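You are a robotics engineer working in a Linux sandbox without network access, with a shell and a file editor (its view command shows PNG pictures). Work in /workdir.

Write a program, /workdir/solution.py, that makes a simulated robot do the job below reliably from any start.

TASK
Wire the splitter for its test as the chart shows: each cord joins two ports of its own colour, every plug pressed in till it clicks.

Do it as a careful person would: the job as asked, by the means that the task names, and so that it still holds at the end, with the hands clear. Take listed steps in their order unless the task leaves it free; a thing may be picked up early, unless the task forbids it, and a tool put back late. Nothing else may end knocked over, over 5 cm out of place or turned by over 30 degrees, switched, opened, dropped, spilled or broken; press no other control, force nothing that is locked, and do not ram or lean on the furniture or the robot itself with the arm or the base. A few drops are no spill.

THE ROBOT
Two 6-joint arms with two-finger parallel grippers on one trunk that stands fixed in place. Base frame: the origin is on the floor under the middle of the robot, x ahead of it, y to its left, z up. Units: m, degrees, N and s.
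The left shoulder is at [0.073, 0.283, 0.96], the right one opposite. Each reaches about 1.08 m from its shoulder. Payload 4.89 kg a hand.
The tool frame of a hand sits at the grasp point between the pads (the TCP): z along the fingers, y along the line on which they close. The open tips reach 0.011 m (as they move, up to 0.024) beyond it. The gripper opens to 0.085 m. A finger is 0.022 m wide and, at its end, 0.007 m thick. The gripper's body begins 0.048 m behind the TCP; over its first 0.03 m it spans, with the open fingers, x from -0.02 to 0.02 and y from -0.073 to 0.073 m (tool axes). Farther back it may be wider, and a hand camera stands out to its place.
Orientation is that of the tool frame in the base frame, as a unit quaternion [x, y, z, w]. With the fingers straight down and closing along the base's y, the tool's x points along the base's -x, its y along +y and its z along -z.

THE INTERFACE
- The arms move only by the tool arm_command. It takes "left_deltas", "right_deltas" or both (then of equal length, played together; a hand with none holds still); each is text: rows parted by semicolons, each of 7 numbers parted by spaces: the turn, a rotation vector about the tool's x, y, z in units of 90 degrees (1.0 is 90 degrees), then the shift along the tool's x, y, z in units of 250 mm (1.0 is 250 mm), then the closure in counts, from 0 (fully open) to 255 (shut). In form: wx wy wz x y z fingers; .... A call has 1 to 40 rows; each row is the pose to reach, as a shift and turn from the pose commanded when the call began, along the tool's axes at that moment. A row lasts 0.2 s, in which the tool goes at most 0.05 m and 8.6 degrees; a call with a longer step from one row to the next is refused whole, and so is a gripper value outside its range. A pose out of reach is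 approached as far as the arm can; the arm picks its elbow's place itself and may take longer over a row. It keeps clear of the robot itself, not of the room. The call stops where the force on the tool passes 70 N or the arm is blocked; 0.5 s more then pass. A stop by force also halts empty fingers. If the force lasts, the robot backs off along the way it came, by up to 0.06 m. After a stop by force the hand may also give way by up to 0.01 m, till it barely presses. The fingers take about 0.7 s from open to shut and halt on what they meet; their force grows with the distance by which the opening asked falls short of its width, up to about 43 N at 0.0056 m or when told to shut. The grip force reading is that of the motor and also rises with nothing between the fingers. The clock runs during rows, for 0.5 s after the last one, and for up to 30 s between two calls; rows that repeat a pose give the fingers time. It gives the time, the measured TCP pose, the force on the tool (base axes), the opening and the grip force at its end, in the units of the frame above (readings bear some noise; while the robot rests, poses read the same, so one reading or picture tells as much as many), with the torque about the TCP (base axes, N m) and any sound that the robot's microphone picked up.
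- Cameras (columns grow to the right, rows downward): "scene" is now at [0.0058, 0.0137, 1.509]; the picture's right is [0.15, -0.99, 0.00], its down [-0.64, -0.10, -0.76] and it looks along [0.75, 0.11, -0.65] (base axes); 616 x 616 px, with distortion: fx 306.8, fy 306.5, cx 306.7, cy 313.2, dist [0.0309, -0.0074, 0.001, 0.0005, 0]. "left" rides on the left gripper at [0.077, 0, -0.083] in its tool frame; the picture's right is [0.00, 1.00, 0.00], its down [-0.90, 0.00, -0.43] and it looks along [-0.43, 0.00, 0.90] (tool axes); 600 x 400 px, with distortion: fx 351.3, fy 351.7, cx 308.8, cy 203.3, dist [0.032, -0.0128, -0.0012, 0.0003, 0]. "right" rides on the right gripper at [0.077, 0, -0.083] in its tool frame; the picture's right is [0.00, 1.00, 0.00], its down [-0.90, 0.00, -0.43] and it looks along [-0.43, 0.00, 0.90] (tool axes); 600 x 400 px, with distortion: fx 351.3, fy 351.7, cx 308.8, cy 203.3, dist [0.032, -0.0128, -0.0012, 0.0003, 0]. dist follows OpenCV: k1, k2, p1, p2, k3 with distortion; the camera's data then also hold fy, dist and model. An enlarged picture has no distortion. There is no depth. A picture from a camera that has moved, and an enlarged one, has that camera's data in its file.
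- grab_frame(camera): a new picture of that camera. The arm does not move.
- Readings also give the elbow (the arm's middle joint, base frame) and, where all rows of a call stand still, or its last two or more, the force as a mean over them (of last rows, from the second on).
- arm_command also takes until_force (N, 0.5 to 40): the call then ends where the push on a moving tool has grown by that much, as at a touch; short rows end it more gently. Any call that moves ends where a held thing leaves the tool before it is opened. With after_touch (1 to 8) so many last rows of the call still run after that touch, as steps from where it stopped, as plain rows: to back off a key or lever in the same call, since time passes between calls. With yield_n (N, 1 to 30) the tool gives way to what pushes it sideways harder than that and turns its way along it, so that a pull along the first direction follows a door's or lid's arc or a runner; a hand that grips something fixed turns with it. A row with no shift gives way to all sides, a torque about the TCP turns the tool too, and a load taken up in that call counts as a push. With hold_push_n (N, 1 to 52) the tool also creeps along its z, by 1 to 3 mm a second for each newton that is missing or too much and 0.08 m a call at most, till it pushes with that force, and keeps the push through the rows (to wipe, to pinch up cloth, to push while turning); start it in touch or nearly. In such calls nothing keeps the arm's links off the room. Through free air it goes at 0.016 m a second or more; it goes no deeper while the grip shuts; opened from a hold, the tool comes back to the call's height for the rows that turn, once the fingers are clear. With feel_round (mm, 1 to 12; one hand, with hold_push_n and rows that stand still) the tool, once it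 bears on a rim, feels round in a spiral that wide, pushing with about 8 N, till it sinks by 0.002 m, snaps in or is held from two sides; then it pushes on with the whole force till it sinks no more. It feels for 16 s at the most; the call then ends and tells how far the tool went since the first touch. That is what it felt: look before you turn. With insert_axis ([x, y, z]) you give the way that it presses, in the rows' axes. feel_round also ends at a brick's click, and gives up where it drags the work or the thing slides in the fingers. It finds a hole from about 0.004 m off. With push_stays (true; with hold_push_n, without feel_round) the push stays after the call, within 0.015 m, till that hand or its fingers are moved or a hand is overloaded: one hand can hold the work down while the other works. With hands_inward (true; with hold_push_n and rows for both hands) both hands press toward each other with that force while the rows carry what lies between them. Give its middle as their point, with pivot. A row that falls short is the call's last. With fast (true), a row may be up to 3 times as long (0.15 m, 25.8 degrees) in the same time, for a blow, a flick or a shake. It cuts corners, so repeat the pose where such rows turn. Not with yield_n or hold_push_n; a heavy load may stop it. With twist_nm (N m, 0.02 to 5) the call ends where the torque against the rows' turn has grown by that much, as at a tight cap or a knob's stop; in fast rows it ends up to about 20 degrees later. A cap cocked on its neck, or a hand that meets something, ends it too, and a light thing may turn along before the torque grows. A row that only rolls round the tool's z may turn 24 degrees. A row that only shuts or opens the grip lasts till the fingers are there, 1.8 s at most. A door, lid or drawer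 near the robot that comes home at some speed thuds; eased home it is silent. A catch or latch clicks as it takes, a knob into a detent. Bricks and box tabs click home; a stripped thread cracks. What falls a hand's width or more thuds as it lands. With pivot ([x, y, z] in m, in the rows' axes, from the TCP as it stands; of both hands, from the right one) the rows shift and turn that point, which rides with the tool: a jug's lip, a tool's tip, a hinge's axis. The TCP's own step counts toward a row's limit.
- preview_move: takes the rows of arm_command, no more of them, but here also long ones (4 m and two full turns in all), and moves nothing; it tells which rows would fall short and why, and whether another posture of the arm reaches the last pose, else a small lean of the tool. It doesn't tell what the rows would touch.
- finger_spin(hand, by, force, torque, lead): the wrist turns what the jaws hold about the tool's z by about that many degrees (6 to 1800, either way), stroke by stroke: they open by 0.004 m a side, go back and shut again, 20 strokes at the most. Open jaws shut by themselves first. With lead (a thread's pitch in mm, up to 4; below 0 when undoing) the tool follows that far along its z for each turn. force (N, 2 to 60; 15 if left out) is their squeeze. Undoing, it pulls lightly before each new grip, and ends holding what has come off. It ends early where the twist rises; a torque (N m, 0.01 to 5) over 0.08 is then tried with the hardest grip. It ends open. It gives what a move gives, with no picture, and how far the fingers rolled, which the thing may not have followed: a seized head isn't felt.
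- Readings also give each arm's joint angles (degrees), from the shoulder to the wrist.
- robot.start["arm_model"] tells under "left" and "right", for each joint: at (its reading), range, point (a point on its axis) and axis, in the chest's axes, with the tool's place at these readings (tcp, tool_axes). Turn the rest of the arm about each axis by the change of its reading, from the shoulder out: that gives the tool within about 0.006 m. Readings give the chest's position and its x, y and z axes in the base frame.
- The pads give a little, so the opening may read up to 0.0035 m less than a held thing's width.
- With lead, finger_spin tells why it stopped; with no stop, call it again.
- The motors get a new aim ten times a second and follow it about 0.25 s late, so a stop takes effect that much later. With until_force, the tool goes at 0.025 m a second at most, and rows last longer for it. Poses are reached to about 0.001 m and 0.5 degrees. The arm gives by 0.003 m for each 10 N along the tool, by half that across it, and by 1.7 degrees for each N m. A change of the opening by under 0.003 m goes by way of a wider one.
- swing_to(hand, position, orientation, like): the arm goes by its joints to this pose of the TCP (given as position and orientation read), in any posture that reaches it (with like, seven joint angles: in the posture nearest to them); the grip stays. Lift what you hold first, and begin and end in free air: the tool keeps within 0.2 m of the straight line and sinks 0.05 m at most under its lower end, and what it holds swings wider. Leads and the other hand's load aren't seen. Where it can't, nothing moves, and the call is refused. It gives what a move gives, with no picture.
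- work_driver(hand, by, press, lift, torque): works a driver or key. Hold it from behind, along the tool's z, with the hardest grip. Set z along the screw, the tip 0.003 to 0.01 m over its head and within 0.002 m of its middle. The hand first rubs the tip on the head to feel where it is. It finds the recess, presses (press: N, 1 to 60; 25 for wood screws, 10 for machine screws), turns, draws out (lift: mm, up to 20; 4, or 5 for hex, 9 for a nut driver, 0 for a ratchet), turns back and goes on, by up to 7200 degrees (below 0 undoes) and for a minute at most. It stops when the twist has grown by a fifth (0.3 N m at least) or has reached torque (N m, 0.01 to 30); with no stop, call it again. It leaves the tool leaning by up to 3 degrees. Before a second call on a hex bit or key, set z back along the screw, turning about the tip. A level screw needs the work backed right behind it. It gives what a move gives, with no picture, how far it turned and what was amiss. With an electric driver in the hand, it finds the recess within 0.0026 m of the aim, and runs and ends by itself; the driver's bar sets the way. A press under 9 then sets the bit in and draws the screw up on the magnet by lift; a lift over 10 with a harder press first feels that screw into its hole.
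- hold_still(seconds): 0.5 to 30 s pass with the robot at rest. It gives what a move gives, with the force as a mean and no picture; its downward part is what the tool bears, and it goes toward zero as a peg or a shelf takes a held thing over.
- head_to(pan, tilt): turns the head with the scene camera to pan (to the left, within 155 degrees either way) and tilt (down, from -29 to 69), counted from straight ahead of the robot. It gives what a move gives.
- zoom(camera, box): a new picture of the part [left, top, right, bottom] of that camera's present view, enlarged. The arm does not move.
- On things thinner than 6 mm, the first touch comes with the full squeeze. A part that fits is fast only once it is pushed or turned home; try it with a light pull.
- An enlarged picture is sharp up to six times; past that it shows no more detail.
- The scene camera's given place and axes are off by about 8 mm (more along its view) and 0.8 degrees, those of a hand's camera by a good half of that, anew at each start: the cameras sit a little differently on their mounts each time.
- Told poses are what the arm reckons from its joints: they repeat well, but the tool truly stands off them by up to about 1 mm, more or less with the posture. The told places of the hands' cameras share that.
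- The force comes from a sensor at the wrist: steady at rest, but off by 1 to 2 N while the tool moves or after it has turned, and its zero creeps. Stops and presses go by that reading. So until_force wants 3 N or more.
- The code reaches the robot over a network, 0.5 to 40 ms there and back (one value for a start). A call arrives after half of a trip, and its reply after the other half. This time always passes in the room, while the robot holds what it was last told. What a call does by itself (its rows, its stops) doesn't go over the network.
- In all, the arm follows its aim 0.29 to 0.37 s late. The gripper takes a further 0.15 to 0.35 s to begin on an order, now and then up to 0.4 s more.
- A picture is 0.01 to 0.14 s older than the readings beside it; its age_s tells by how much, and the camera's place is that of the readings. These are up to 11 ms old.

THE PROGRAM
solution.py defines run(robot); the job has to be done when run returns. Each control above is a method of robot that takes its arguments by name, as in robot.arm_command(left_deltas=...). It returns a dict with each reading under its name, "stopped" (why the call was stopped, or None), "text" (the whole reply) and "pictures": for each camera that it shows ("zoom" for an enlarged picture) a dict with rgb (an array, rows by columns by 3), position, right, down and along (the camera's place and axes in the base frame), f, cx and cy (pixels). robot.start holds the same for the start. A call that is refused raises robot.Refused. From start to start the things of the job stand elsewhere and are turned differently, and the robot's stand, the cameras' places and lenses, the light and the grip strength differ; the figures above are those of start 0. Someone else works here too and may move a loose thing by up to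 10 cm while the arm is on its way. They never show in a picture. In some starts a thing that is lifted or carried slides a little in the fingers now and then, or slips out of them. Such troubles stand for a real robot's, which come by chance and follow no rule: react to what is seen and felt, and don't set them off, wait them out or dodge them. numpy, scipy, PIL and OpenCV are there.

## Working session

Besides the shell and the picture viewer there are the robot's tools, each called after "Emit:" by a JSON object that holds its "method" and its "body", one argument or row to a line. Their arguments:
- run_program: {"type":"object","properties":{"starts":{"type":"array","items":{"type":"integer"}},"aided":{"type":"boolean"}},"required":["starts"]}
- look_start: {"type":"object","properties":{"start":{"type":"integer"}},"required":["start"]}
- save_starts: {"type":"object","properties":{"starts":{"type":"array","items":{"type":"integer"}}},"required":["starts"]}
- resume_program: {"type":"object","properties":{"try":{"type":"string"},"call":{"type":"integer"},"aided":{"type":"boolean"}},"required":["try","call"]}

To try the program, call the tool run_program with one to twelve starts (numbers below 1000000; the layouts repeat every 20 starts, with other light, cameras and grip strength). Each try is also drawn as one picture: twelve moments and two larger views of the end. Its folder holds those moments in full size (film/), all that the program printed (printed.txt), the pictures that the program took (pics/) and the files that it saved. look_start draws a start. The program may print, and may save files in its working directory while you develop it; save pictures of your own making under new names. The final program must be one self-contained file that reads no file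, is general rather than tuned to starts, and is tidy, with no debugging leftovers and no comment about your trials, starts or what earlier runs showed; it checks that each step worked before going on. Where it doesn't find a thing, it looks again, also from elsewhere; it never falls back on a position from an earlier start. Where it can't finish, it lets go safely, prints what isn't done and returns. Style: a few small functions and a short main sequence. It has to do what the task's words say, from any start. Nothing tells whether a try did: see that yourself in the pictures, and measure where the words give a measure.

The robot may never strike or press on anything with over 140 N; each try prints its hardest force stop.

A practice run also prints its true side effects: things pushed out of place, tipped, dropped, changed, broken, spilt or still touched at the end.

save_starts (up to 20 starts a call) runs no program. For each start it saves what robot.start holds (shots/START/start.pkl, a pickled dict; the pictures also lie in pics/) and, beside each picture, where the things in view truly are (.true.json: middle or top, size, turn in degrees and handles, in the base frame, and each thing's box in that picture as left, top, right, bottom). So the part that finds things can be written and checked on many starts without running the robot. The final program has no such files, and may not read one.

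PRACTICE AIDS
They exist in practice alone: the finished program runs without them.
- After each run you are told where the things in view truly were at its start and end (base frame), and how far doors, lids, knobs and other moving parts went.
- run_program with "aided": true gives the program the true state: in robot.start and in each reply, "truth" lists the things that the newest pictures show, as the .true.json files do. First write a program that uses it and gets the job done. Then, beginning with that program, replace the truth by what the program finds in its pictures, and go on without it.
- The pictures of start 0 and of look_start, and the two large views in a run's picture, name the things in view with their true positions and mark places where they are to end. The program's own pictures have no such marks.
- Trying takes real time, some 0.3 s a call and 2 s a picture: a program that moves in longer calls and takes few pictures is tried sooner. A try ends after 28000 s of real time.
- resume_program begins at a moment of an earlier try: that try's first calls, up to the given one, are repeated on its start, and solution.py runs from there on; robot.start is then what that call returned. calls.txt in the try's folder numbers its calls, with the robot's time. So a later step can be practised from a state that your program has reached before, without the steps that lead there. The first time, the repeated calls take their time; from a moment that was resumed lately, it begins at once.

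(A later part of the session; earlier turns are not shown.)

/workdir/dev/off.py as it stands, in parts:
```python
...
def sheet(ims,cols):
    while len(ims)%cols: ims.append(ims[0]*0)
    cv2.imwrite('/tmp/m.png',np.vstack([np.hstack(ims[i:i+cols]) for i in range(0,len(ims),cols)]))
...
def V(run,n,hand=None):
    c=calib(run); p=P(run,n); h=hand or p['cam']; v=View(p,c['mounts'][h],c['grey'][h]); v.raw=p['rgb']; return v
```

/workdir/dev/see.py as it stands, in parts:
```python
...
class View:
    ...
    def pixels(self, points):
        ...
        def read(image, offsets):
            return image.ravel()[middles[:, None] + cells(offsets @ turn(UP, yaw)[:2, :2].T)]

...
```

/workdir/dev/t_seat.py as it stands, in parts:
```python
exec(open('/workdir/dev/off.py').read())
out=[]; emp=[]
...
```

```bash
cd /workdir && sed -n 470,920p dev/job.py
```

```text
        if width < 0.0068:
            break
        failed.append(best)
        if width < WIDE + 0.0006:
            plug = frame(plug[:3, 3], plug[:3, 2], best.pose[:3, 2 if best.end == NOSE else 1])
    raise Trouble(f"the fingers didn't shut squarely on the {colour} plug")


def lift_clear(cell, hand, seat):
    """Raises the held plug toward its cord's other end, till the cord is too high to catch on a box."""
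    boot = apply(cell.plug(hand), BOOT * UP)
    out = (boot - seat) * [1, 1, 0]
    goal = seat + out * min(1, 0.2 / norm(out)) + 0.31 * UP
    raised = shifted(cell.pose(hand), goal - boot)
    go_to_one(cell, hand, [swung(swung(raised, goal, UP, yaw), goal, heading(-90 - 35 * SIDE[hand]), pitch)
                           for pitch in (0, 20, 40) for yaw in (0, 30, -30)])


def tail_of(cell, name):
    """Where the cord of the plug for this port leads."""
    return seat_of(cell, OTHER_END[name])[:3, 3] if OTHER_END[name] in cell.seated else cell.trail


def free_spots(cell, anchor, tether, urge):
    """Places on the table for a plug, best first: clear of cords and boxes, and nearly a tether's length from an anchor.

    urge: how much it matters that both hands reach the place.
    """
    points = grid(level(0, 0, TABLE_Z + 0.003), (0.6, 0.86), (-0.4, 0.4), 0.002)
    view = cell.head_view(points)
    taken = view.sample(view.tint() + 0.1 * (np.abs(view.rgb.mean(2) - 1.1) > 0.65), points)
    crowd = sum(box_mean(taken, (size, size), 0.002) for size in (0.04, 0.07, 0.11))[::5, ::5]
    points = points[::5, ::5]
    x, y, distance = points[..., 0], np.abs(points[..., 1]), norm((points - anchor)[..., :2], axis=-1)
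    unfit = np.maximum([0.66 - x, y - 0.32, 0.08 - box_distance(cell.boxes, points), distance - tether], 0).sum(0)
    cost = 3 * crowd + 20 * unfit + urge * np.maximum(y + 1.15 * x - 0.97, 0) + 2 * np.maximum(0.85 * tether - distance, 0)
    return points.reshape(-1, 3)[cost.ravel().argsort()]


def lay_down(cell, hand, name, dangle=0.0):
    """Lays the held plug, or the one that dangles so far beyond the fingers, on a clear spot and lets go."""
    held, start, tail = cell.held[hand], cell.pose(hand), tail_of(cell, name)
    tether = 0.33 - dangle / 2 if OTHER_END[name] in cell.seated else 0.2
    for spot in free_spots(cell, tail, tether, 10)[:200:10]:
        toward, options = unit((tail - spot + 1e-6) * [1, 1, 0]), []
        for yaw in range(0, 360, 15):
            pose = pointing_down(0, 0, TABLE_Z + 0.002 + max(TIP, held[2, 3] + 0.003), yaw)
            pose = shifted(pose, (spot + dangle * toward - middle_of(pose @ held)) * [1, 1, 0])
            if joint_margin(hand, pose) > 3:
                twist = abs(solve_arm(hand, pose)[0][5] - solve_arm(hand, start)[0][5])
                options.append((twist / 120 - unit((pose @ held)[:3, 2] * [1, 1, 0]) @ toward, pose))
        for _, pose in sorted(options, key=lambda option: option[0])[:4]:
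            stops = [shifted(pose, (dangle + rise) * UP - dangle * toward) for rise in (0.07, 0.03)] + [shifted(pose, 0.025 * UP)]
            if passable(cell, hand, [start, *stops, pose], cell.pose(OTHER[hand]), room=0.002):
                cell.move(hand, *stops, step=0.025)
                cell.feel(hand, pose, force=4, slack=0.02)
                cell.fingers(hand, AJAR)
                cell.move(hand, shifted(cell.pose(hand), 0.03 * UP), shifted(cell.pose(hand), 0.18 * UP), step=0.03)
                return
    raise Trouble("no way to lay the plug down")


def loose_ends(cell, name, plugs):
    """Views, and the loose ends that may go into this port: (length out of sight, points from the nose back)."""
    colour, ends = PORTS[name].colour, []
    if plugs:
        middle = np.mean([apply(plug, 0.05 * UP) for plug in plugs], 0)
        views = survey(cell, middle, middle)
        for plug in plugs:
            body = apply(plug, np.outer(np.arange(0, BOOT - STEP / 2, STEP), UP))
            if presence(views, cell.boxes, colour, body).mean() > 0.6:
                ends.append((0, np.vstack([body, trace_cord(views, cell.boxes, colour, plug, 0.12)])))
        if ends:
            return views, ends
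    if OTHER_END[name] not in cell.seated:
        raise Trouble(f"no loose {colour} plug was found")
    views, trace = follow_cord(cell, OTHER_END[name])
    if presence(views, cell.boxes, colour, apply(seat_of(cell, name), np.outer([0.015, 0.022, 0.03, 0.04], UP))).min() > 0.7:
        cell.seated.add(name)
        raise Trouble("a plug is in the port after all")
    return views, [(CORD_LENGTH + BOOT - STEP * len(trace), trace[::-1])]


def relocate(cell, name, plugs):
    """Takes a plug that lies badly wherever it or its cord can be gripped, and lays it down in the clear."""
    colour, options = PORTS[name].colour, []
    cell.awkward.clear()
    views, ends = loose_ends(cell, name, plugs)
    for unseen, points in ends:
        for k in range(2, len(points) - 2, 3):
            along, dangle = unit(points[k + 2] - points[k - 2]), max(unseen + k * STEP - 0.018, 0)
            if dangle < 0.2 and abs(along[2]) < 0.75:
                point = points[k - 1:k + 2].mean(0) - 0.002 * UP
                crowd = clutter(views, cell.boxes, colour, np.r_[point[:2], max(point[2], TABLE_Z + 0.002)], along)
                cost = 25 * crowd + 15 * dangle
                leans = (0, 12, -12) if dangle < 0.015 or point[2] > floor_of(point) + 0.005 else (0,)
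                options += [(cost + grasp.cost + np.random.rand() / 2, grasp, frame(point - 0.018 * along, along, UP), dangle)
                            for hand in SIDE for grasp in top_grasps(cell, hand, point, along, 0.0005, leans, (0, 20, -20))]
    if not options:
        raise Trouble(f"neither hand can get at the {colour} plug or its cord")
    _, grasp, gripped, dangle = min(options, key=lambda option: option[0])
    hand = grasp.hand
    cell.closure[hand] = AJAR
    cell.move(hand, shifted(grasp.pose, 0.15 * UP), shifted(grasp.pose, 0.06 * UP))
    cell.feel(hand, grasp.pose, force=4, slack=0.005)
    if cell.fingers(hand, SHUT) < 0.0004:
        raise Trouble(f"the fingers missed the {colour} plug and its cord")
    cell.held[hand], cell.trail = inv(cell.pose(hand)) @ gripped, apply(gripped, 0.1 * UP)
    cell.move(hand, shifted(cell.pose(hand), 0.09 * UP), step=0.01)
    if "pop" in cell.heard:
        cell.fingers(hand, AJAR)
        raise Trouble("lifting the cord pulled a plug out")
    lay_down(cell, hand, name, dangle)


def showing(cell, name):
    """The pose of a plug held upright in front of this port's box."""
    pose = cell.boxes[PORTS[name].box].copy()
    pose[:3, 3] = pose[0, 3] - 0.11, np.clip(port_pose(cell.boxes, name)[1, 3], -0.22, 0.22), 0.90
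    return pose


def meetings(cell, giver, hold, end, name, spot):
    """(cost, giver's pose, plug's pose) of the ways in which both hands can hold the plug at this spot.

    The cord has to hang away from the taker's fingers, or they would crush it.
    """
    taker = OTHER[giver]
    now = solve_arm(giver, cell.pose(giver))[0]
    goal = solve_arm(taker, parked(taker) if end == NOSE else port_pose(cell.boxes, name) @ hold)[0]
    hang = unit(3 * (tail_of(cell, name) - spot) * (OTHER_END[name] in cell.seated) - UP)
    for rise, azimuth, roll in itertools.product((-45, -30, -15, 0, 15, 30), range(0, 360, 15), range(0, 360, 15)):
        rear = np.cos(np.radians(rise)) * heading(azimuth) + np.sin(np.radians(rise)) * UP
        plug = frame(spot, rear, turn(rear, roll) @ UP)
        taking, away = plug @ hold, rear @ hang + 0.5 if end == NOSE else min(plug[:3, 0] @ hang, -plug[2, 0] + 0.1)
        if away < 0.42 or taking[2, 2] > 0.1 or taking[1, 2] * SIDE[taker] > 0.3 or joint_margin(taker, taking) < 6:
            continue
        for giving in (plug @ flip @ inv(cell.held[giver]) for flip in (np.eye(4), FLIP)):
            if giving[2, 2] >= -0.1 or giving[1, 2] * SIDE[giver] >= 0.1:
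                continue
            margin = min(joint_margin(giver, giving), joint_margin(taker, taking))
            if margin > 6:
                apart = gap(arm_balls(giver, giving), arm_balls(taker, taking))
                travel = np.abs(solve_arm(giver, giving)[0] - now).sum() + np.abs(solve_arm(taker, taking)[0] - goal).sum()
                cord = max(-rear @ hang, 0) - 2 * min(away, 0.75)
                if apart > 0.012:
                    yield travel / 300 + cord - min(margin, 20) / 20 - min(apart, 0.04) * 30, giving, plug


def standoff(taking):
    return shifted(backed(taking, 0.1), 0.03 * UP)


def plan_handover(cell, giver, hold, end, name):
    """The giver's and the plug's pose at which the other hand can best take the plug for this port."""
    taker = OTHER[giver]
    y = np.clip((tail_of(cell, name)[1] + port_pose(cell.boxes, name)[1, 3]) / 2, -0.14, 0.14)
    for spot in ([0.71, y, 0.90], [0.67, y / 2, 0.94], [0.65, 0, 0.98]):
        for _, giving, plug in sorted(meetings(cell, giver, hold, end, name, np.array(spot)), key=lambda plan: plan[0])[:40]:
            taking = plug @ hold
            if (passable(cell, giver, [cell.pose(giver), giving], room=0.03)
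                    and passable(cell, taker, [parked(taker), standoff(taking), taking], giving, 0.03)
                    and passable(cell, giver, [giving, backed(giving, 0.09), parked(giver)], taking, 0.03)
                    and (end == NOSE or passable(cell, taker, [taking, showing(cell, name) @ hold], room=0.03))):
                return giving, plug
    raise Trouble("no way to pass the plug from hand to hand")


def measure_hold(cell, hand, colour, upright=False):
    """Measures with both cameras how the plug sits in this hand; gives its pose. An upright plug's cord hangs beside it."""
    views = [cell.close_up(name, middle_of(cell.plug(hand)), 0.032) for name in SIDE]
    for view in views if upright else ():
        view.drop_cords(colour, middle_of(cell.plug(hand)))
    plug, share = fit_held(views, colour, cell.plug(hand), cell.pose(hand)[:3, 1])
    if share < 0.27:
        raise Trouble(f"the {colour} plug isn't seen in the {hand} hand")
    cell.held[hand] = inv(cell.pose(hand)) @ plug
    return plug


def finger_ends(held):
    """How far behind the held plug's nose the two corners of a fingertip are."""
    return apply(inv(held), [[0.011, 0, TIP], [-0.011, 0, TIP]])[:, 2]


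def free_hold(cell, giver, end, name):
    """The taker's pose in the plug's frame, at this end and clear of the giver's fingers."""
    near, far = sorted(finger_ends(cell.held[giver]))
    if near < 0.011 if end == NOSE else far > 0.0175:
        raise Trouble(f"the {PORTS[name].colour} plug sits too deep in the {giver} hand")
    if end == NOSE:
        return nose_hold(min(near - 0.004, 0.011))
    return rear_hold(lean_for(cell, OTHER[giver], name) or 42, max(far + 0.0055, 0.017))


def hand_over(cell, giver, end, name):
    """Passes the plug to the other hand, which takes it by this end; gives that hand."""
    taker, colour, hold = OTHER[giver], PORTS[name].colour, free_hold(cell, giver, end, name)
    giving, plug = plan_handover(cell, giver, hold, end, name)
    cell.move(giver, giving)
    cell.held[giver] = inv(giving) @ plug
    cell.closure[taker] = OPEN
    cell.move(taker, standoff(plug @ hold), backed(plug @ hold, 0.045))
    plug = measure_hold(cell, giver, colour)
    taking = plug @ free_hold(cell, giver, end, name)
    cell.move(taker, backed(taking, 0.03), step=0.015)
    cell.feel(taker, taking)
    width = cell.fingers(taker, SHUT)
    if not squarely(width, end):
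        raise Trouble(f"the {taker} hand shut to {width * 1000:.1f} mm on the {colour} plug")
    cell.held[taker] = inv(cell.pose(taker)) @ plug
    cell.fingers(giver, OPEN)
    cell.move(giver, backed(cell.pose(giver), 0.03), backed(cell.pose(giver), 0.09), parked(giver))
    return taker


def draw_out(cell, hand, name):
    """Lifts the held cord till it hangs free of all others, and lands its far plug on a clear spot."""
    upright, anchor = showing(cell, name) @ inv(cell.held[hand]), port_pose(cell.boxes, name)[:3, 3]

    def over(point, height):
        return shifted(upright, np.r_[point[:2], height] - (upright @ cell.held[hand])[:3, 3])

    def first_in_reach(points):
        return next((point for point in points if joint_margin(hand, over(point, HANGING)) > 5), points[-1])

    start = first_in_reach(np.linspace(cell.plug(hand)[:3, 3], [0.67, 0.1 * SIDE[hand], 0], 5))
    cell.move(hand, over(start, 0.96), over(start, HANGING), step=0.03)
    spot = first_in_reach(free_spots(cell, anchor, 0.325, 2))
    cell.move(hand, over(spot, HANGING), step=0.02)
    cell.move(hand, over(spot, HANGING - 0.12), step=0.015)
    cell.trail = spot


def inspect(cell, hand, name):
    """Shows the held plug to the other hand's camera, in front of its box; tells whether the box was seen."""
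    free, plug = OTHER[hand], showing(cell, name)
    cell.move(hand, plug @ inv(cell.held[hand]))
    go_to_one(cell, free, [looking(apply(plug, 0.01 * UP), distance, yaw * SIDE[hand], pitch) for distance in (0.22, 0.28)
                           for pitch in (78, 68) for yaw in (75, 60, 45)])
    measure_hold(cell, hand, PORTS[name].colour, upright=True)
    if finger_ends(cell.held[hand]).min() < SEAT_DEPTH + 0.002 or not -0.97 < cell.held[hand][2, 2] < -0.6:
        raise Trouble(f"the {PORTS[name].colour} plug has slipped in the {hand} hand")
    cell.move(free, parked(free))
    return track_box(cell, cell.view(hand), PORTS[name].box)


def over_port(cell, hand, name, height, offset=(0, 0)):
    """The tool pose that holds the plug upright, with its nose at this height over a mouth."""
    return port_pose(cell.boxes, name) @ level(*offset, height) @ inv(cell.held[hand])


def aim(cell, view, name):
    """Measures the mouth under the held plug; tells whether it was seen."""
    port = port_pose(cell.boxes, name)
    mouth = find_mouth(view, port)
    if mouth is not None:
        cell.boxes[PORTS[name].box] = shifted(cell.boxes[PORTS[name].box], mouth - port[:3, 3])
    return mouth is not None


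def cords_at(cell, view, name, offset=(0, 0)):
    """How much cord of other colours is seen where the plug would come down at this offset from a mouth."""
    patch = grid(port_pose(cell.boxes, name) @ level(*offset, 0), (-0.008, 0.008), (-0.009, 0.009), 0.0005)
    return view.sample(view.tint() - view.tint(PORTS[name].colour), patch).mean()


def come_down(cell, hand, name, offset=np.zeros(2)):
    """Lowers the plug along the camera's line of sight, so that it passes no cord that wasn't seen."""
    places = (0.027, 1.7 * offset - [0.023, 0]), (0.003, 1.7 * offset), (0.003, offset)
    cell.feel(hand, *(over_port(cell, hand, name, *place) for place in places), force=4)


def sweep_in(cell, hand, name, view):
    """Sets the plug on the port's rim, on its clearest side, and slides it to the mouth, pushing cords aside."""
    sides = [0.78 * MOUTH * side for side in itertools.product((-1, 0, 1), repeat=2) if any(side)]
    sides = [side for side in sides if joint_margin(hand, over_port(cell, hand, name, 0, 1.7 * side)) > 0] or sides
    offset = min(sides, key=lambda side: cords_at(cell, view, name, 1.3 * side) + 2 * abs(side[0]) + 0.02 * np.random.rand())
    come_down(cell, hand, name, offset)
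    touch = cell.play({hand: [over_port(cell, hand, name, h / 1000, offset) for h in np.arange(2.5, -2.6, -0.5)]}, until_force=3)
    height = cell.plug(hand)[2, 3] - port_pose(cell.boxes, name)[2, 3] + 0.0012 if touch else 0.002
    cell.feel(hand, *(over_port(cell, hand, name, height, share * offset) for share in (1, 1, 0.75, 0.5, 0.25, 0)), force=4)


def push_home(cell, hand):
    """Presses the held plug down into the mouth under it; tells whether it clicked."""
    cell.heard.discard("snap")
    cell.play({hand: [cell.pose(hand)] * 3}, hold_push_n=20, feel_round=4, insert_axis=list(-cell.pose(hand)[2, :3]))
    return "snap" in cell.heard


def press_and_leave(cell, hand):
    """Grips a plug that stands in its port anew, so that it is straight, presses it to the bottom and lets go."""
    if squarely(cell.fingers(hand, SHUT), REAR):
        cell.play({hand: [shifted(cell.pose(hand), -depth * UP) for depth in np.arange(1, 15) / 1000]}, until_force=15)
    cell.fingers(hand, AJAR)
    cell.move(hand, backed(cell.pose(hand), 0.03), backed(cell.pose(hand), 0.11), step=0.02)


def press_in(cell, hand, name):
    """Brings the held plug over its port and presses it in till it clicks."""
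    for misses in range(3):
        box_seen = inspect(cell, hand, name)
        cell.move(hand, over_port(cell, hand, name, 0.09), over_port(cell, hand, name, 0.06), step=0.03)
        cell.feel(hand, over_port(cell, hand, name, 0.04))
        view = cell.close_up(hand, apply(port_pose(cell.boxes, name), 0.01 * UP), 0.035)
        mouth_seen = aim(cell, view, name)
        if not mouth_seen and not box_seen:
            break
        if mouth_seen and not misses and cords_at(cell, view, name) < 0.028:
            come_down(cell, hand, name)
        else:
            sweep_in(cell, hand, name, view)
        if push_home(cell, hand):
            cell.seated.add(name)
            cell.fingers(hand, SLACK)
            press_and_leave(cell, hand)
            return
        cell.move(hand, shifted(cell.pose(hand), 0.03 * UP), shifted(cell.pose(hand), 0.09 * UP), step=0.02)
    raise BoxLost(f"the {PORTS[name].colour} plug didn't get into {name}")


def height_in_port(cell, hand, name):
    """How far a plug is seen to stand above its seat in this port, or None if the port shows no plug."""
    colour, fits, tints = PORTS[name].colour, [(0.4, 0.0)], []
    for side in (-SIDE[hand], SIDE[hand]):
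        port = port_pose(cell.boxes, name)
        poses = [looking(apply(port, 0.015 * UP), 0.25, yaw_of(port[:, 0]) + side * yaw, 55) for yaw in (25, 18)]
        if not go_to_one(cell, hand, poses):
            continue
        if tints:
            track_box(cell, cell.view(hand), PORTS[name].box)
        seat = seat_of(cell, name)
        view = cell.close_up(hand, apply(seat, 0.024 * UP), 0.03)
        body = grid(frame(seat[:3, 3], seat[:3, 0], UP), (0.015, 0.04), (-0.003, 0.003), 0.002)
        tints.append(view.sample(view.tint(colour), body).max(1).mean())
        for rise in (0, 0.004, 0.008):
            plug, share = best_fit([view], colour, [shifted(seat, rise * UP)], [0.0007, 0.0007, 0.0015, 1, 1, 1])
            height = plug[2, 3] - seat[2, 3]
            fits.append((share + 0.08 * (height < 0.002), height))
        if max(tints) > 0.5 and max(fits)[0] > 0.5 and max(fits)[1] < 0.002:
            break
    return max(fits)[1] if max(tints, default=1) > 0.5 else None


def check_seat(cell, name, hand=None):
    """Looks at a plug in its port: presses it home if it stands high, and notes it if it has come out."""
    if hand is None:
        hand = min(SIDE, key=lambda h: (lean_for(cell, h, name) or 99, -SIDE[h] * port_pose(cell.boxes, name)[1, 3]))
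        cell.move(OTHER[hand], parked(OTHER[hand]))
    height = height_in_port(cell, hand, name)
    if height is None:
        cell.seated.discard(name)
    elif height > 0.002:
        taking = shifted(seat_of(cell, name), height * UP) @ rear_hold(lean_for(cell, hand, name) or 42, 0.019)
        cell.closure[hand] = AJAR
        cell.move(hand, backed(taking, 0.11), backed(taking, 0.06))
        cell.feel(hand, taking)
        press_and_leave(cell, hand)


def connect(cell, name):
    """Seats a plug in this port, or else makes one easier to take."""
    plugs = plugs_for(cell, name)
    choice = choose_grasp(cell, name, plugs)
    if choice is None:
        relocate(cell, name, plugs)
        return
    grasp = pick_up(cell, name, *choice)
    if OTHER_END[name] in cell.seated:
        lift_clear(cell, grasp.hand, tail_of(cell, name))
    hand = grasp.hand if grasp.end == NOSE else hand_over(cell, grasp.hand, NOSE, name)
    hand = hand_over(cell, hand, REAR, name)
    if OTHER_END[name] not in cell.seated:
        draw_out(cell, hand, name)
    press_in(cell, hand, name)
    check_seat(cell, name, hand)


def withdraw(cell, hand):
    """Opens a hand and takes it back and up, out of the work."""
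    if cell.closure[hand] == SHUT:
        cell.fingers(hand, AJAR)
    if norm(cell.pose(hand) - parked(hand)) < 0.03:
        return
    back = backed(cell.pose(hand), 0.06 if cell.pose(hand)[2, 3] < 1.02 else 0.001)
    stops = [back, shifted(back, max(0.96 - back[2, 3], 0) * UP)]
    cell.move(hand, *(pose for pose in stops if joint_margin(hand, pose) > 0), parked(hand), step=0.03)


def put_back(cell, hand, name):
    """Lays down the plug that a hand may still hold."""
    if name and hand in cell.held and cell.fingers(hand, SHUT) > 0.0004:
        cell.move(hand, shifted(cell.pose(hand), max(0.93 - cell.pose(hand)[2, 3], 0.001) * UP), step=0.02)
        lay_down(cell, hand, name)


def let_go(cell, name=None):
    """Lays down the plug for this port, if a hand holds it, and parks both hands. A step that fails is tried again."""
    first, second = sorted(SIDE, key=lambda h: (h in cell.held, -cell.pose(h)[0, 3]))
    for hand in (first, second, first):
        for step, *arguments in ((put_back, name), (put_back, name), (withdraw,)):
            try:
                step(cell, hand, *arguments)
            except Trouble as trouble:
                print(f"Letting go: {trouble}")


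def attempt(cell, step, name):
    """Runs a step for a port; if it fails in any way, puts things down and, where needed, finds the boxes anew."""
    try:
        step(cell, name)
    except Exception as trouble:
        print(f"{name}: {trouble}")
        let_go(cell, name)
        if isinstance(trouble, BoxLost):
            find_boxes(cell)


def check_seats(cell):
    """Looks at every plug that has been pressed in."""
    cell.heard.discard("pop")
    for name in sorted(cell.seated, key=lambda n: port_pose(cell.boxes, n)[1, 3]):
        attempt(cell, check_seat, name)


def wire(cell):
    """Goes through the chart once and seats what is missing."""
    for name in itertools.chain(*CHART):
        for _ in range(7):
            if name not in cell.seated:
                attempt(cell, connect, name)
            if "pop" in cell.heard:
                check_seats(cell)
    check_seats(cell)


def run(robot):
    cell = Cell(robot)
    try:
        calibrate(cell)
        for _ in range(3):
            if len(cell.seated) < len(PORTS):
                wire(cell)
    except Trouble as trouble:
        print(trouble)
    let_go(cell)
    missing = [name for name in PORTS if name not in cell.seated]
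    print(f"Not done: no plug is seated in {', '.join(missing)}." if missing else "Done: all twelve plugs are seated.")
```

```bash
cd /workdir && cat dev/off.py dev/dbg.py dev/mp.py; ls runs/025_start90 | head -30; cat runs/025_start90/printed.txt
```

```text
for m in 'kin see job'.split(): exec(open(f'/workdir/dev/{m}.py').read())
import pickle,glob,sys,time
np.set_printoptions(precision=4,suppress=True,linewidth=220)
def L(run,n):
    f=sorted(glob.glob(f'/workdir/runs/{run}*/{n:03d}_*.pkl'))[0]
    p,st,c=pickle.load(open(f,'rb')); p['rgb']=cv2.imread(f[:-3]+'jpg')[...,::-1]
    v=View(p,c['mounts'][c['hand']],c['grey'][c['hand']]); v.raw=p['rgb']; v.st=st; v.c=c; v.hand=c['hand']; v.p=p
    return v
def pose_of(st,hand):
    T=np.eye(4); T[:3,:3]=Rotation.from_quat(st[hand+'_orientation']).as_matrix(); T[:3,3]=st[hand+'_position']; return T
def mm(v): return '('+','.join(f'{x*1e3:.1f}' for x in v)+')'
def rel(a,b):
    d=inv(a)@b; return mm(d[:3,3])+str(Rotation.from_matrix(d[:3,:3]).as_rotvec(degrees=True).round(1))
def draw(view,plugs,k=2,size=300,tint=None):
    im=np.clip(view.raw[...,::-1]*1.4,0,255).astype(np.uint8) if tint is None else cv2.cvtColor((tint*200).astype(np.uint8),cv2.COLOR_GRAY2BGR)
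    im=cv2.resize(im,None,fx=k,fy=k,interpolation=cv2.INTER_CUBIC)
    for plug,col in zip(plugs,[(255,255,255),(255,0,255),(0,255,0)]):
        for part in PLUG_PARTS:
            cv2.polylines(im,[cv2.convexHull((((view.pixels(apply(plug,part))+.5)*k-.5)*16).astype(np.int32))],True,col,1,cv2.LINE_AA,4)
    c=(view.pixels(middle_of(plugs[0]))*k).astype(int); im=cv2.copyMakeBorder(im,400,400,400,400,0)
    return im[c[1]+400-size:c[1]+400+size,c[0]+400-size//2:c[0]+400+size//2]
def sheet(ims,cols):
    while len(ims)%cols: ims.append(ims[0]*0)
    cv2.imwrite('/tmp/m.png',np.vstack([np.hstack(ims[i:i+cols]) for i in range(0,len(ims),cols)]))
def fake(run,n,state=None):
    v=L(run,n); c=Cell.__new__(Cell)
    fs=sorted(glob.glob(f'/workdir/runs/{run}/state_*.pkl'),key=lambda f:int(f.split('_')[-1][:-4]))
    T={int(l.split()[0]):float(l.split()[1]) for l in open(f'/workdir/runs/{run}/calls.txt') if l[0].isdigit()}
    fs=[f for f in fs if T[int(f.split('_')[-1][:-4])]<=v.st['t']]
    c.__dict__.update(pickle.load(open(fs[-1],'rb'))); c.state=dict(v.st); c.boxes=v.c['boxes']; c.overview=[]
    return c
def put(c,hand,T):
    c.state[hand+'_position']=T[:3,3].copy(); c.state[hand+'_orientation']=Rotation.from_matrix(T[:3,:3]).as_quat()
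def show_trace(views,traces,cols=3,W=600):
    ims=[]
    for v in views:
        im=np.clip(v.raw[...,::-1]*1.2,0,255).astype(np.uint8).copy()
        for tr in traces:
            for k,p in enumerate(v.pixels(tr)): cv2.circle(im,tuple(int(q*4) for q in p),4 if k%10 else 10,(255,0,255),-1,cv2.LINE_AA,2)
        ims.append(cv2.resize(im,(W,W*2//3),interpolation=cv2.INTER_AREA))
    sheet(ims,cols)
def seat(boxes,name): return shifted(port_pose(boxes,name),-SEAT_DEPTH*UP)
import json
def P(run,n):
    f=sorted(glob.glob(f'/workdir/runs/{run}/pics/{n:03d}_*.png'))[0]
    p={k:(np.array(v) if isinstance(v,list) else v) for k,v in json.load(open(f[:-3]+'json')).items()}; p['rgb']=cv2.imread(f)[...,::-1]; p['cam']=f.split('_')[-1][:-4]
    return p
def calib(run):
    import os
    f=f'/workdir/runs/{run}/calib.pkl'
    if os.path.exists(f): return pickle.load(open(f,'rb'))
    ns=sorted(int(x.split('/')[-1].split('_')[0]) for x in glob.glob(f'/workdir/runs/{run}/pics/*t.png')); ns=[n for n in ns if 0<n<=28]
    ps=[P(run,n) for n in ns]; grey={p['cam']:table_grey(p) for p in ps[:2]}
    boxes={b:max((spot_box(View(p,grey=grey[p['cam']]),b) for p in ps[2:4]),key=lambda f:f[0])[1] for b in PANELS}; mounts=dict.fromkeys(SIDE,np.eye(4))
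    for reach in (.012,.004,.002): mounts,boxes,seen=adjust([(p['cam'],View(p,mounts[p['cam']],grey[p['cam']])) for p in ps[2:]],boxes,reach)
    c=dict(mounts=mounts,boxes=boxes,grey=grey,chart=np.median([T[0,3] for T in boxes.values()])+.073); pickle.dump(c,open(f,'wb')); return c
def V(run,n,hand=None):
    c=calib(run); p=P(run,n); h=hand or p['cam']; v=View(p,c['mounts'][h],c['grey'][h]); v.raw=p['rgb']; return v


# ---- development only ----
import pickle, time, sys, traceback, builtins, copy
np.set_printoptions(precision=4, suppress=True, linewidth=250)
class D: first=1; n=0; cell=None; t0=time.time(); calls=0; f=None; tag=''
def log(*a):
    if D.f is None: D.f=open('log.txt','w')
    D.f.write(f"[{D.calls} {D.cell.state['t'] if D.cell else 0:.0f}s] "+' '.join(str(x) for x in a)+'\n'); D.f.flush()
def mm(v): return '('+','.join(f'{x*1e3:.1f}' for x in v)+')'
def pz(T): return mm(T[:3,3])+' z'+str(T[:3,2].round(2))
class Spy:
    def __init__(s,r): s.r=r; s.start=r.start; s.Refused=r.Refused
    def __getattr__(s,k):
        f=getattr(s.r,k)
        def g(**kw):
            D.calls+=1; r=f(**kw)
            if k=='arm_command':
                if r['stopped'] or r.get('heard'): log('   cmd',[x for x in kw if 'deltas' in x],(r['stopped'] or '')[:130],'HEARD' if r.get('heard') else '',r.get('heard') or '',[l[-45:] for l in r['text'].split('\n') if 'first touch' in l] or '')
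            return r
        return g
_ci=Cell.__init__
def ci(self,robot): _ci(self,robot); D.cell=self
Cell.__init__=ci
_view=Cell.view
def view_(self,hand,picture=None):
    v=_view(self,hand,picture); return v
def store(hand,p,kind):
    name=f'{D.n:03d}_{D.tag}_{sys._getframe(3).f_code.co_name if kind=="z" else "f"}_{hand[0]}'.replace(' ',''); D.n+=1
    cv2.imwrite(name+'.jpg',p['rgb'][...,::-1],[cv2.IMWRITE_JPEG_QUALITY,97,cv2.IMWRITE_JPEG_SAMPLING_FACTOR,cv2.IMWRITE_JPEG_SAMPLING_FACTOR_444])
    c=D.cell; pickle.dump(({k:v for k,v in p.items() if k!='rgb'},{k:v for k,v in c.state.items() if k!='pictures'},dict(hand=hand,mounts=c.mounts,grey=c.grey,boxes=c.boxes,seated=set(c.seated))),open(name+'.pkl','wb'))
    p['name']=name; return name
_pic=Cell.picture
def pic(self,hand):
    p=_pic(self,hand); store(hand,p,'f'); return p
Cell.picture=pic
def view_(self,hand,picture=None):
    picture=picture or self.picture(hand)
    if 'name' not in picture: store(hand,picture,'z')
    v=_view(self,hand,picture); v.name=picture['name']; v.raw=picture['rgb']; return v
Cell.view=view_
def overlay(view,plug,text=''):
    im=getattr(view,'im',None)
    if im is None: im=view.im=np.clip(view.raw[...,::-1]*1.3,0,255).astype(np.uint8).copy()
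    for part in PLUG_PARTS:
        cv2.polylines(im,[cv2.convexHull((view.pixels(apply(plug,part))*16).astype(np.int32))],True,(255,255,255),1,cv2.LINE_AA,4)
    cv2.putText(im,text,tuple(int(v) for v in np.clip(view.pixels(plug[:3,3]),20,380)),0,.5,(255,0,255),1)
    cv2.imwrite('o'+view.name+'.jpg',im)
def wrap(name,show):
    f=globals()[name]
    def g(*a,**k):
        r=f(*a,**k)
        try: show(r,*a,**k)
        except Exception: log('dbg error',traceback.format_exc())
        return r
    globals()[name]=g
def s_fit(r,views,colour,guesses,*a):
    who=sys._getframe(2).f_code.co_name
    if who=='study_plug' and len(guesses)<3: return
    d=inv(guesses[0])@r[0]
    log('  fit',views[-1].name,f'{r[1]:.2f}',mm(d[:3,3]),Rotation.from_matrix(d[:3,:3]).as_rotvec(degrees=True).round(0),pz(r[0]),f'roll{np.degrees(np.arcsin(r[0][2,0])):.0f}' if who=='study_plug' else '')
    for v in views:
        if who!='height_in_port': v.im=None
        overlay(v,r[0],f'{r[1]:.2f}')
wrap('best_fit',s_fit)
def s_spot(r,view,colour,*a):
    if '_f_' in view.name:
        for s,p in r: overlay(view,p,f'{s:.2f}')
wrap('spot_plugs',s_spot)
wrap('find_plugs',lambda r,c,*a:log(' plugs',D.n-1,[mm(middle_of(p))+f'{yaw_of(p[:3,2]):.0f}' for p in r]))
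wrap('plugs_for',lambda r,*a:log(' ours',[mm(middle_of(p)) for p in r]))
wrap('adjust',lambda r,*a:log(' adjust',len(r[2]),{b:mm(T[:3,3])+f'{np.degrees(np.arctan2(T[1,0],T[0,0])):.1f}' for b,T in r[1].items()}))
wrap('choose_grasp',lambda r,*a:log(' grasp',*((r[1].hand,r[1].lean,f'{r[1].cost:.2f}',pz(r[1].pose)) if r else [None])))
wrap('pick_up',lambda r,c,*a:log(' *rear' if r.end else ' picked',r.hand[0],*([] if r.end else [r.lean,c.state[r.hand+'_opening'],pz(c.held[r.hand])])))
wrap('plan_handover',lambda r,*a:log(' plan giver',pz(r[0]),'plug',pz(r[1]),'x',r[1][:3,0].round(2)))
wrap('measure_hold',lambda r,c,h,*a,**k:log(' hold',h,c.state[h+'_opening'],'tool in plug',pz(inv(c.held[h])),mm(finger_ends(c.held[h]))))
wrap('height_in_port',lambda r,c,h,n:log(' height',r if r is None else round(r*1e3,1),n))
wrap('lay_down',lambda r,c,h,*a:log(' laid',mm(c.pose(h)[:2,3]),a))
wrap('approach',lambda r,*a:log(' *high' if HIGH in r[1].values() else '  lifts',*([] if HIGH in r[1].values() else [r[1]])))
wrap('lift_clear',lambda r,c,h,*a:log(' lifted' if c.pose(h)[2,3]>1 else ' *lowlift',mm(c.pose(h)[:3,3])))
wrap('draw_out',lambda r,c,*a:log(' landed',mm(c.trail[:2])))
wrap('survey',lambda r,*a:log(' survey',r[0].name[:3],r[-1].name[:3]))
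wrap('trace_cord',lambda r,v,b,col,p,n:log(f' *tr{len(r)*5}' if n>.3 and len(r)<84 else f'  trace {len(r)*5}',mm(r[-1]) if n<.3 or len(r)>=84 else ''))
_hv=Cell.head_view
def hv(self,points):
    v=_hv(self,points); im=np.clip(v.rgb[...,::-1]*100,0,255).astype(np.uint8); D.head=(v,im.copy(),f'{D.n:03d}_head'); D.n+=1; return v
Cell.head_view=hv
def s_spots(r,*a):
    v,im,name=D.head; cv2.circle(im,tuple(int(x) for x in v.pixels(r[0])),12,(255,0,255),1); cv2.imwrite(name+'.jpg',im)
wrap('free_spots',s_spots)
EXTRA=False
_cs=check_seat
def check_seat(cell,name,hand=None):
    _cs(cell,name,hand)
    if EXTRA and hand and OTHER_END[name] not in cell.seated and name in cell.seated and name in ('CH 1','CH 2','CH 4'):
        cell.move(hand,parked(hand)); follow_cord(cell,name)
def s_box(r,view,box,*a):
    if a:
        d=inv(D.cell.boxes[box])@r[1]; mv=norm(d[:2,3])>.004 or abs(yaw_of(d[:3,0]))>2.5
        log(' *box' if mv or r[0]<.55 else '  box',box,f'{r[0]:.2f}',mm(d[:2,3]),f'{yaw_of(d[:3,0]):.1f}')
wrap('spot_box',s_box)
def s_mouth(r,view,port,*a):
    if '_f_' not in view.name: log('  mouth' if r is not None else ' *nomouth',*([view.name,mm(r-port[:3,3])] if r is not None else []))
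wrap('find_mouth',s_mouth)
_fing=Cell.fingers
def fing(self,hand,closure):
    w=_fing(self,hand,closure)
    if closure==SHUT:
        who=sys._getframe(1).f_code.co_name
        log(f' *w{w*1e3:.1f}' if who=='relocate' or who=='grip' and not squarely(w,sys._getframe(1).f_locals['grasp'].end) else f'  shut {w*1e3:.1f}')
    return w
Cell.fingers=fing
_play=Cell.play
def play(self,routes,**o):
    if o.get('until_force')==3:
        h=list(routes)[0]; r=_play(self,routes,**o); name=sys._getframe(1).f_locals['name']; P=inv(port_pose(self.boxes,name))
        log(' sweep' if r else ' *notouch',mm((P@self.plug(h))[:3,3]),self.state[h+'_force'] if r else '',(r or '')[60:] if D.first else ''); D.first=0; return r
    if o.get('hold_push_n'):
        h=list(routes)[0]; P=inv(port_pose(self.boxes,D.tag)); a=(P@self.plug(h))[:3,3]; f=self.state[h+'_force']; r=_play(self,routes,**o)
        log('  push' if 'snap' in self.heard else ' *nosnap',mm(a),mm((P@self.plug(h))[:3,3])); return r
    if o.get('until_force')!=15: return _play(self,routes,**o)
    h=list(routes)[0]; a=self.pose(h); r=_play(self,routes,**o); d=self.pose(h)[:3,3]-a[:3,3]
    log(f' *p{-d[2]*1e3:.1f}' if d[2]<-.0025 or not r else '  press',*([] if d[2]<-.0025 else [mm(d),self.state[h+'_force']])); return r
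Cell.play=play
_rel=relocate
def relocate(cell,*a): log(' *reloc'); return _rel(cell,*a)
CAP=3300
_connect=connect
def connect(cell,name,*a,**k):
    if time.time()-D.t0>CAP: raise RuntimeError('time cap')
    D.tag=name; log('=====',name,f'real {time.time()-D.t0:.0f}')
    pickle.dump({k:v for k,v in cell.__dict__.items() if k not in('robot','state','lenses','head')},open(f'state_{D.calls}.pkl','wb'))
    return _connect(cell,name,*a,**k)
def print(*a):
    log('!!',*a)
    if 'one:' in str(a[0]): builtins.print(*a)
_run=run
def run(robot):
    import os
    if RESUME:
        st=pickle.load(open(RESUME,'rb')); D.calls=int(RESUME.split('_')[-1][:-4])
        first=pickle.load(open(RESUME.rsplit('/',1)[0]+'/first.pkl','rb'))
        spy=Spy(robot); now=spy.start; spy.start=first
        def ci2(self,robot): ci(self,robot); self.__dict__.update(st); self.state=now
        Cell.__init__=ci2; globals()['calibrate']=lambda cell:None
    else:
        spy=Spy(robot); first=robot.start
    pickle.dump(first,open('first.pkl','wb'))
    if ONLY:
        CHART[:]=[CHART[k] for k in ONLY]; w=wire
        def wire1(cell):
            w(cell); raise Trouble('only some rows')
        globals()['wire']=wire1
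    try: _run(spy)
    except Exception:
        log(traceback.format_exc()); builtins.print(traceback.format_exc()[-400:])
    D.tag='end'; v=View(first['pictures']['scene'])
    p=robot.zoom(camera='scene',box=[int(x) for x in np.r_[v.pixels([0.8,D.cell.boxes['splitter'][1,3]*0.7,0.78])-[115,77],v.pixels([0.8,D.cell.boxes['splitter'][1,3]*0.7,0.78])+[115,77]]])['pictures']['zoom']
    cv2.imwrite('end.jpg',p['rgb'][...,::-1]); log(f'real {time.time()-D.t0:.0f}')
# montage of the harness's own pictures: mp.py COLS W 025_84:2,3,5
import sys,cv2,numpy as np,glob,os
cols=int(sys.argv[1]); W=int(sys.argv[2]); H=W*2//3; ims=[]
for a in sys.argv[3:]:
    d,ns=a.split(':'); d='/workdir/runs/'+d.replace('_','_start')
    for n in ns.split(','):
        for f in sorted(glob.glob(f'{d}/pics/{int(n):03d}_*.png')):
            im=cv2.resize(cv2.imread(f),(W,H),interpolation=cv2.INTER_AREA if W<600 else cv2.INTER_CUBIC)
            cv2.putText(im,os.path.basename(f)[:-4],(3,14),0,.5,(255,255,0),1); ims.append(im)
while len(ims)%cols: ims.append(np.zeros((H,W,3),np.uint8))
cv2.imwrite('/tmp/m.png',np.vstack([np.hstack(ims[i:i+cols]) for i in range(0,len(ims),cols)]))
calib.pkl
calls.txt
film
film.png
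pics
printed.txt
solution.py
CH 1: the blue plug can't be grasped where it lies
CH 1: the blue plug can't be grasped where it lies
OUT 2: the orange plug can't be grasped where it lies
OUT 4: the brown plug can't be grasped where it lies
CH 3: stopped in row 5 (right hand): the held thing left the tool; the commanded pose is now the measured one
OUT 3: the green plug can't be grasped where it lies
OUT 3: the green plug can't be grasped where it lies
IN B: the yellow plug isn't where it was seen
IN B: neither hand can get at the yellow plug or its cord
IN B: the yellow plug isn't where it was seen
IN B: the yellow plug isn't where it was seen
IN B: neither hand can get at the yellow plug or its cord
IN B: the yellow plug isn't where it was seen
IN B: neither hand can get at the yellow plug or its cord
IN B: the yellow plug isn't where it was seen
IN B: neither hand can get at the yellow plug or its cord
IN B: the yellow plug isn't where it was seen
IN B: the yellow plug isn't where it was seen
IN B: neither hand can get at the yellow plug or its cord
IN B: the yellow plug isn't where it was seen
IN B: the yellow plug isn't where it was seen
IN B: neither hand can get at the yellow plug or its cord
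IN B: the yellow plug isn't where it was seen
IN B: the yellow plug isn't where it was seen
IN B: neither hand can get at the yellow plug or its cord
IN B: the yellow plug isn't where it was seen
IN B: the fingers missed the yellow plug and its cord
IN B: the yellow plug isn't where it was seen
Not done: no plug is seated in IN B.
```

```bash
cd /workdir && ls runs/025_start90/pics | sed -n '1,4000p' | grep png | awk -F_ '$1>=923 && $1<=982' | tr '\n' ' '; cat > dev/t_90.py <<'EOF'
exec(open('/workdir/dev/off.py').read())
run='025_start90'
ns=[int(f.split('/')[-1].split('_')[0]) for f in sorted(glob.glob(f'/workdir/runs/{run}/pics/9[345]*t.png'))]
ns=[n for n in ns if 938<=n<=957]
vs=[V(run,n) for n in ns]
P0=np.array([0.744,-0.059,0.759])
ims=[]
for n,v in zip(ns,vs):
    c=v.pixels(P0).astype(int); im=cv2.copyMakeBorder(np.clip(v.raw[...,::-1]*1.3,0,255).astype(np.uint8),100,100,100,100,0)
    im=cv2.resize(im[c[1]+30:c[1]+170,c[0]+30:c[0]+170],None,fx=2.5,fy=2.5,interpolation=cv2.INTER_CUBIC); cv2.putText(im,str(n),(3,14),0,.5,(255,255,0),1); ims.append(im)
sheet(ims,4)
EOF
python3 dev/t_90.py
```

```text
923_zoom.png 925_left.png 926_right.png 929_zoom.png 931_zoom.png 934_left.png 935_right.png 938_left.png 940_left.png 942_left.png 944_left.png 946_left.png 949_right.png 951_right.png 953_right.png 955_right.png 957_right.png 962_left.png 964_left.png 966_left.png 968_left.png 970_left.png 973_right.png 975_right.png 977_right.png 979_right.png 982_left.png 
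```

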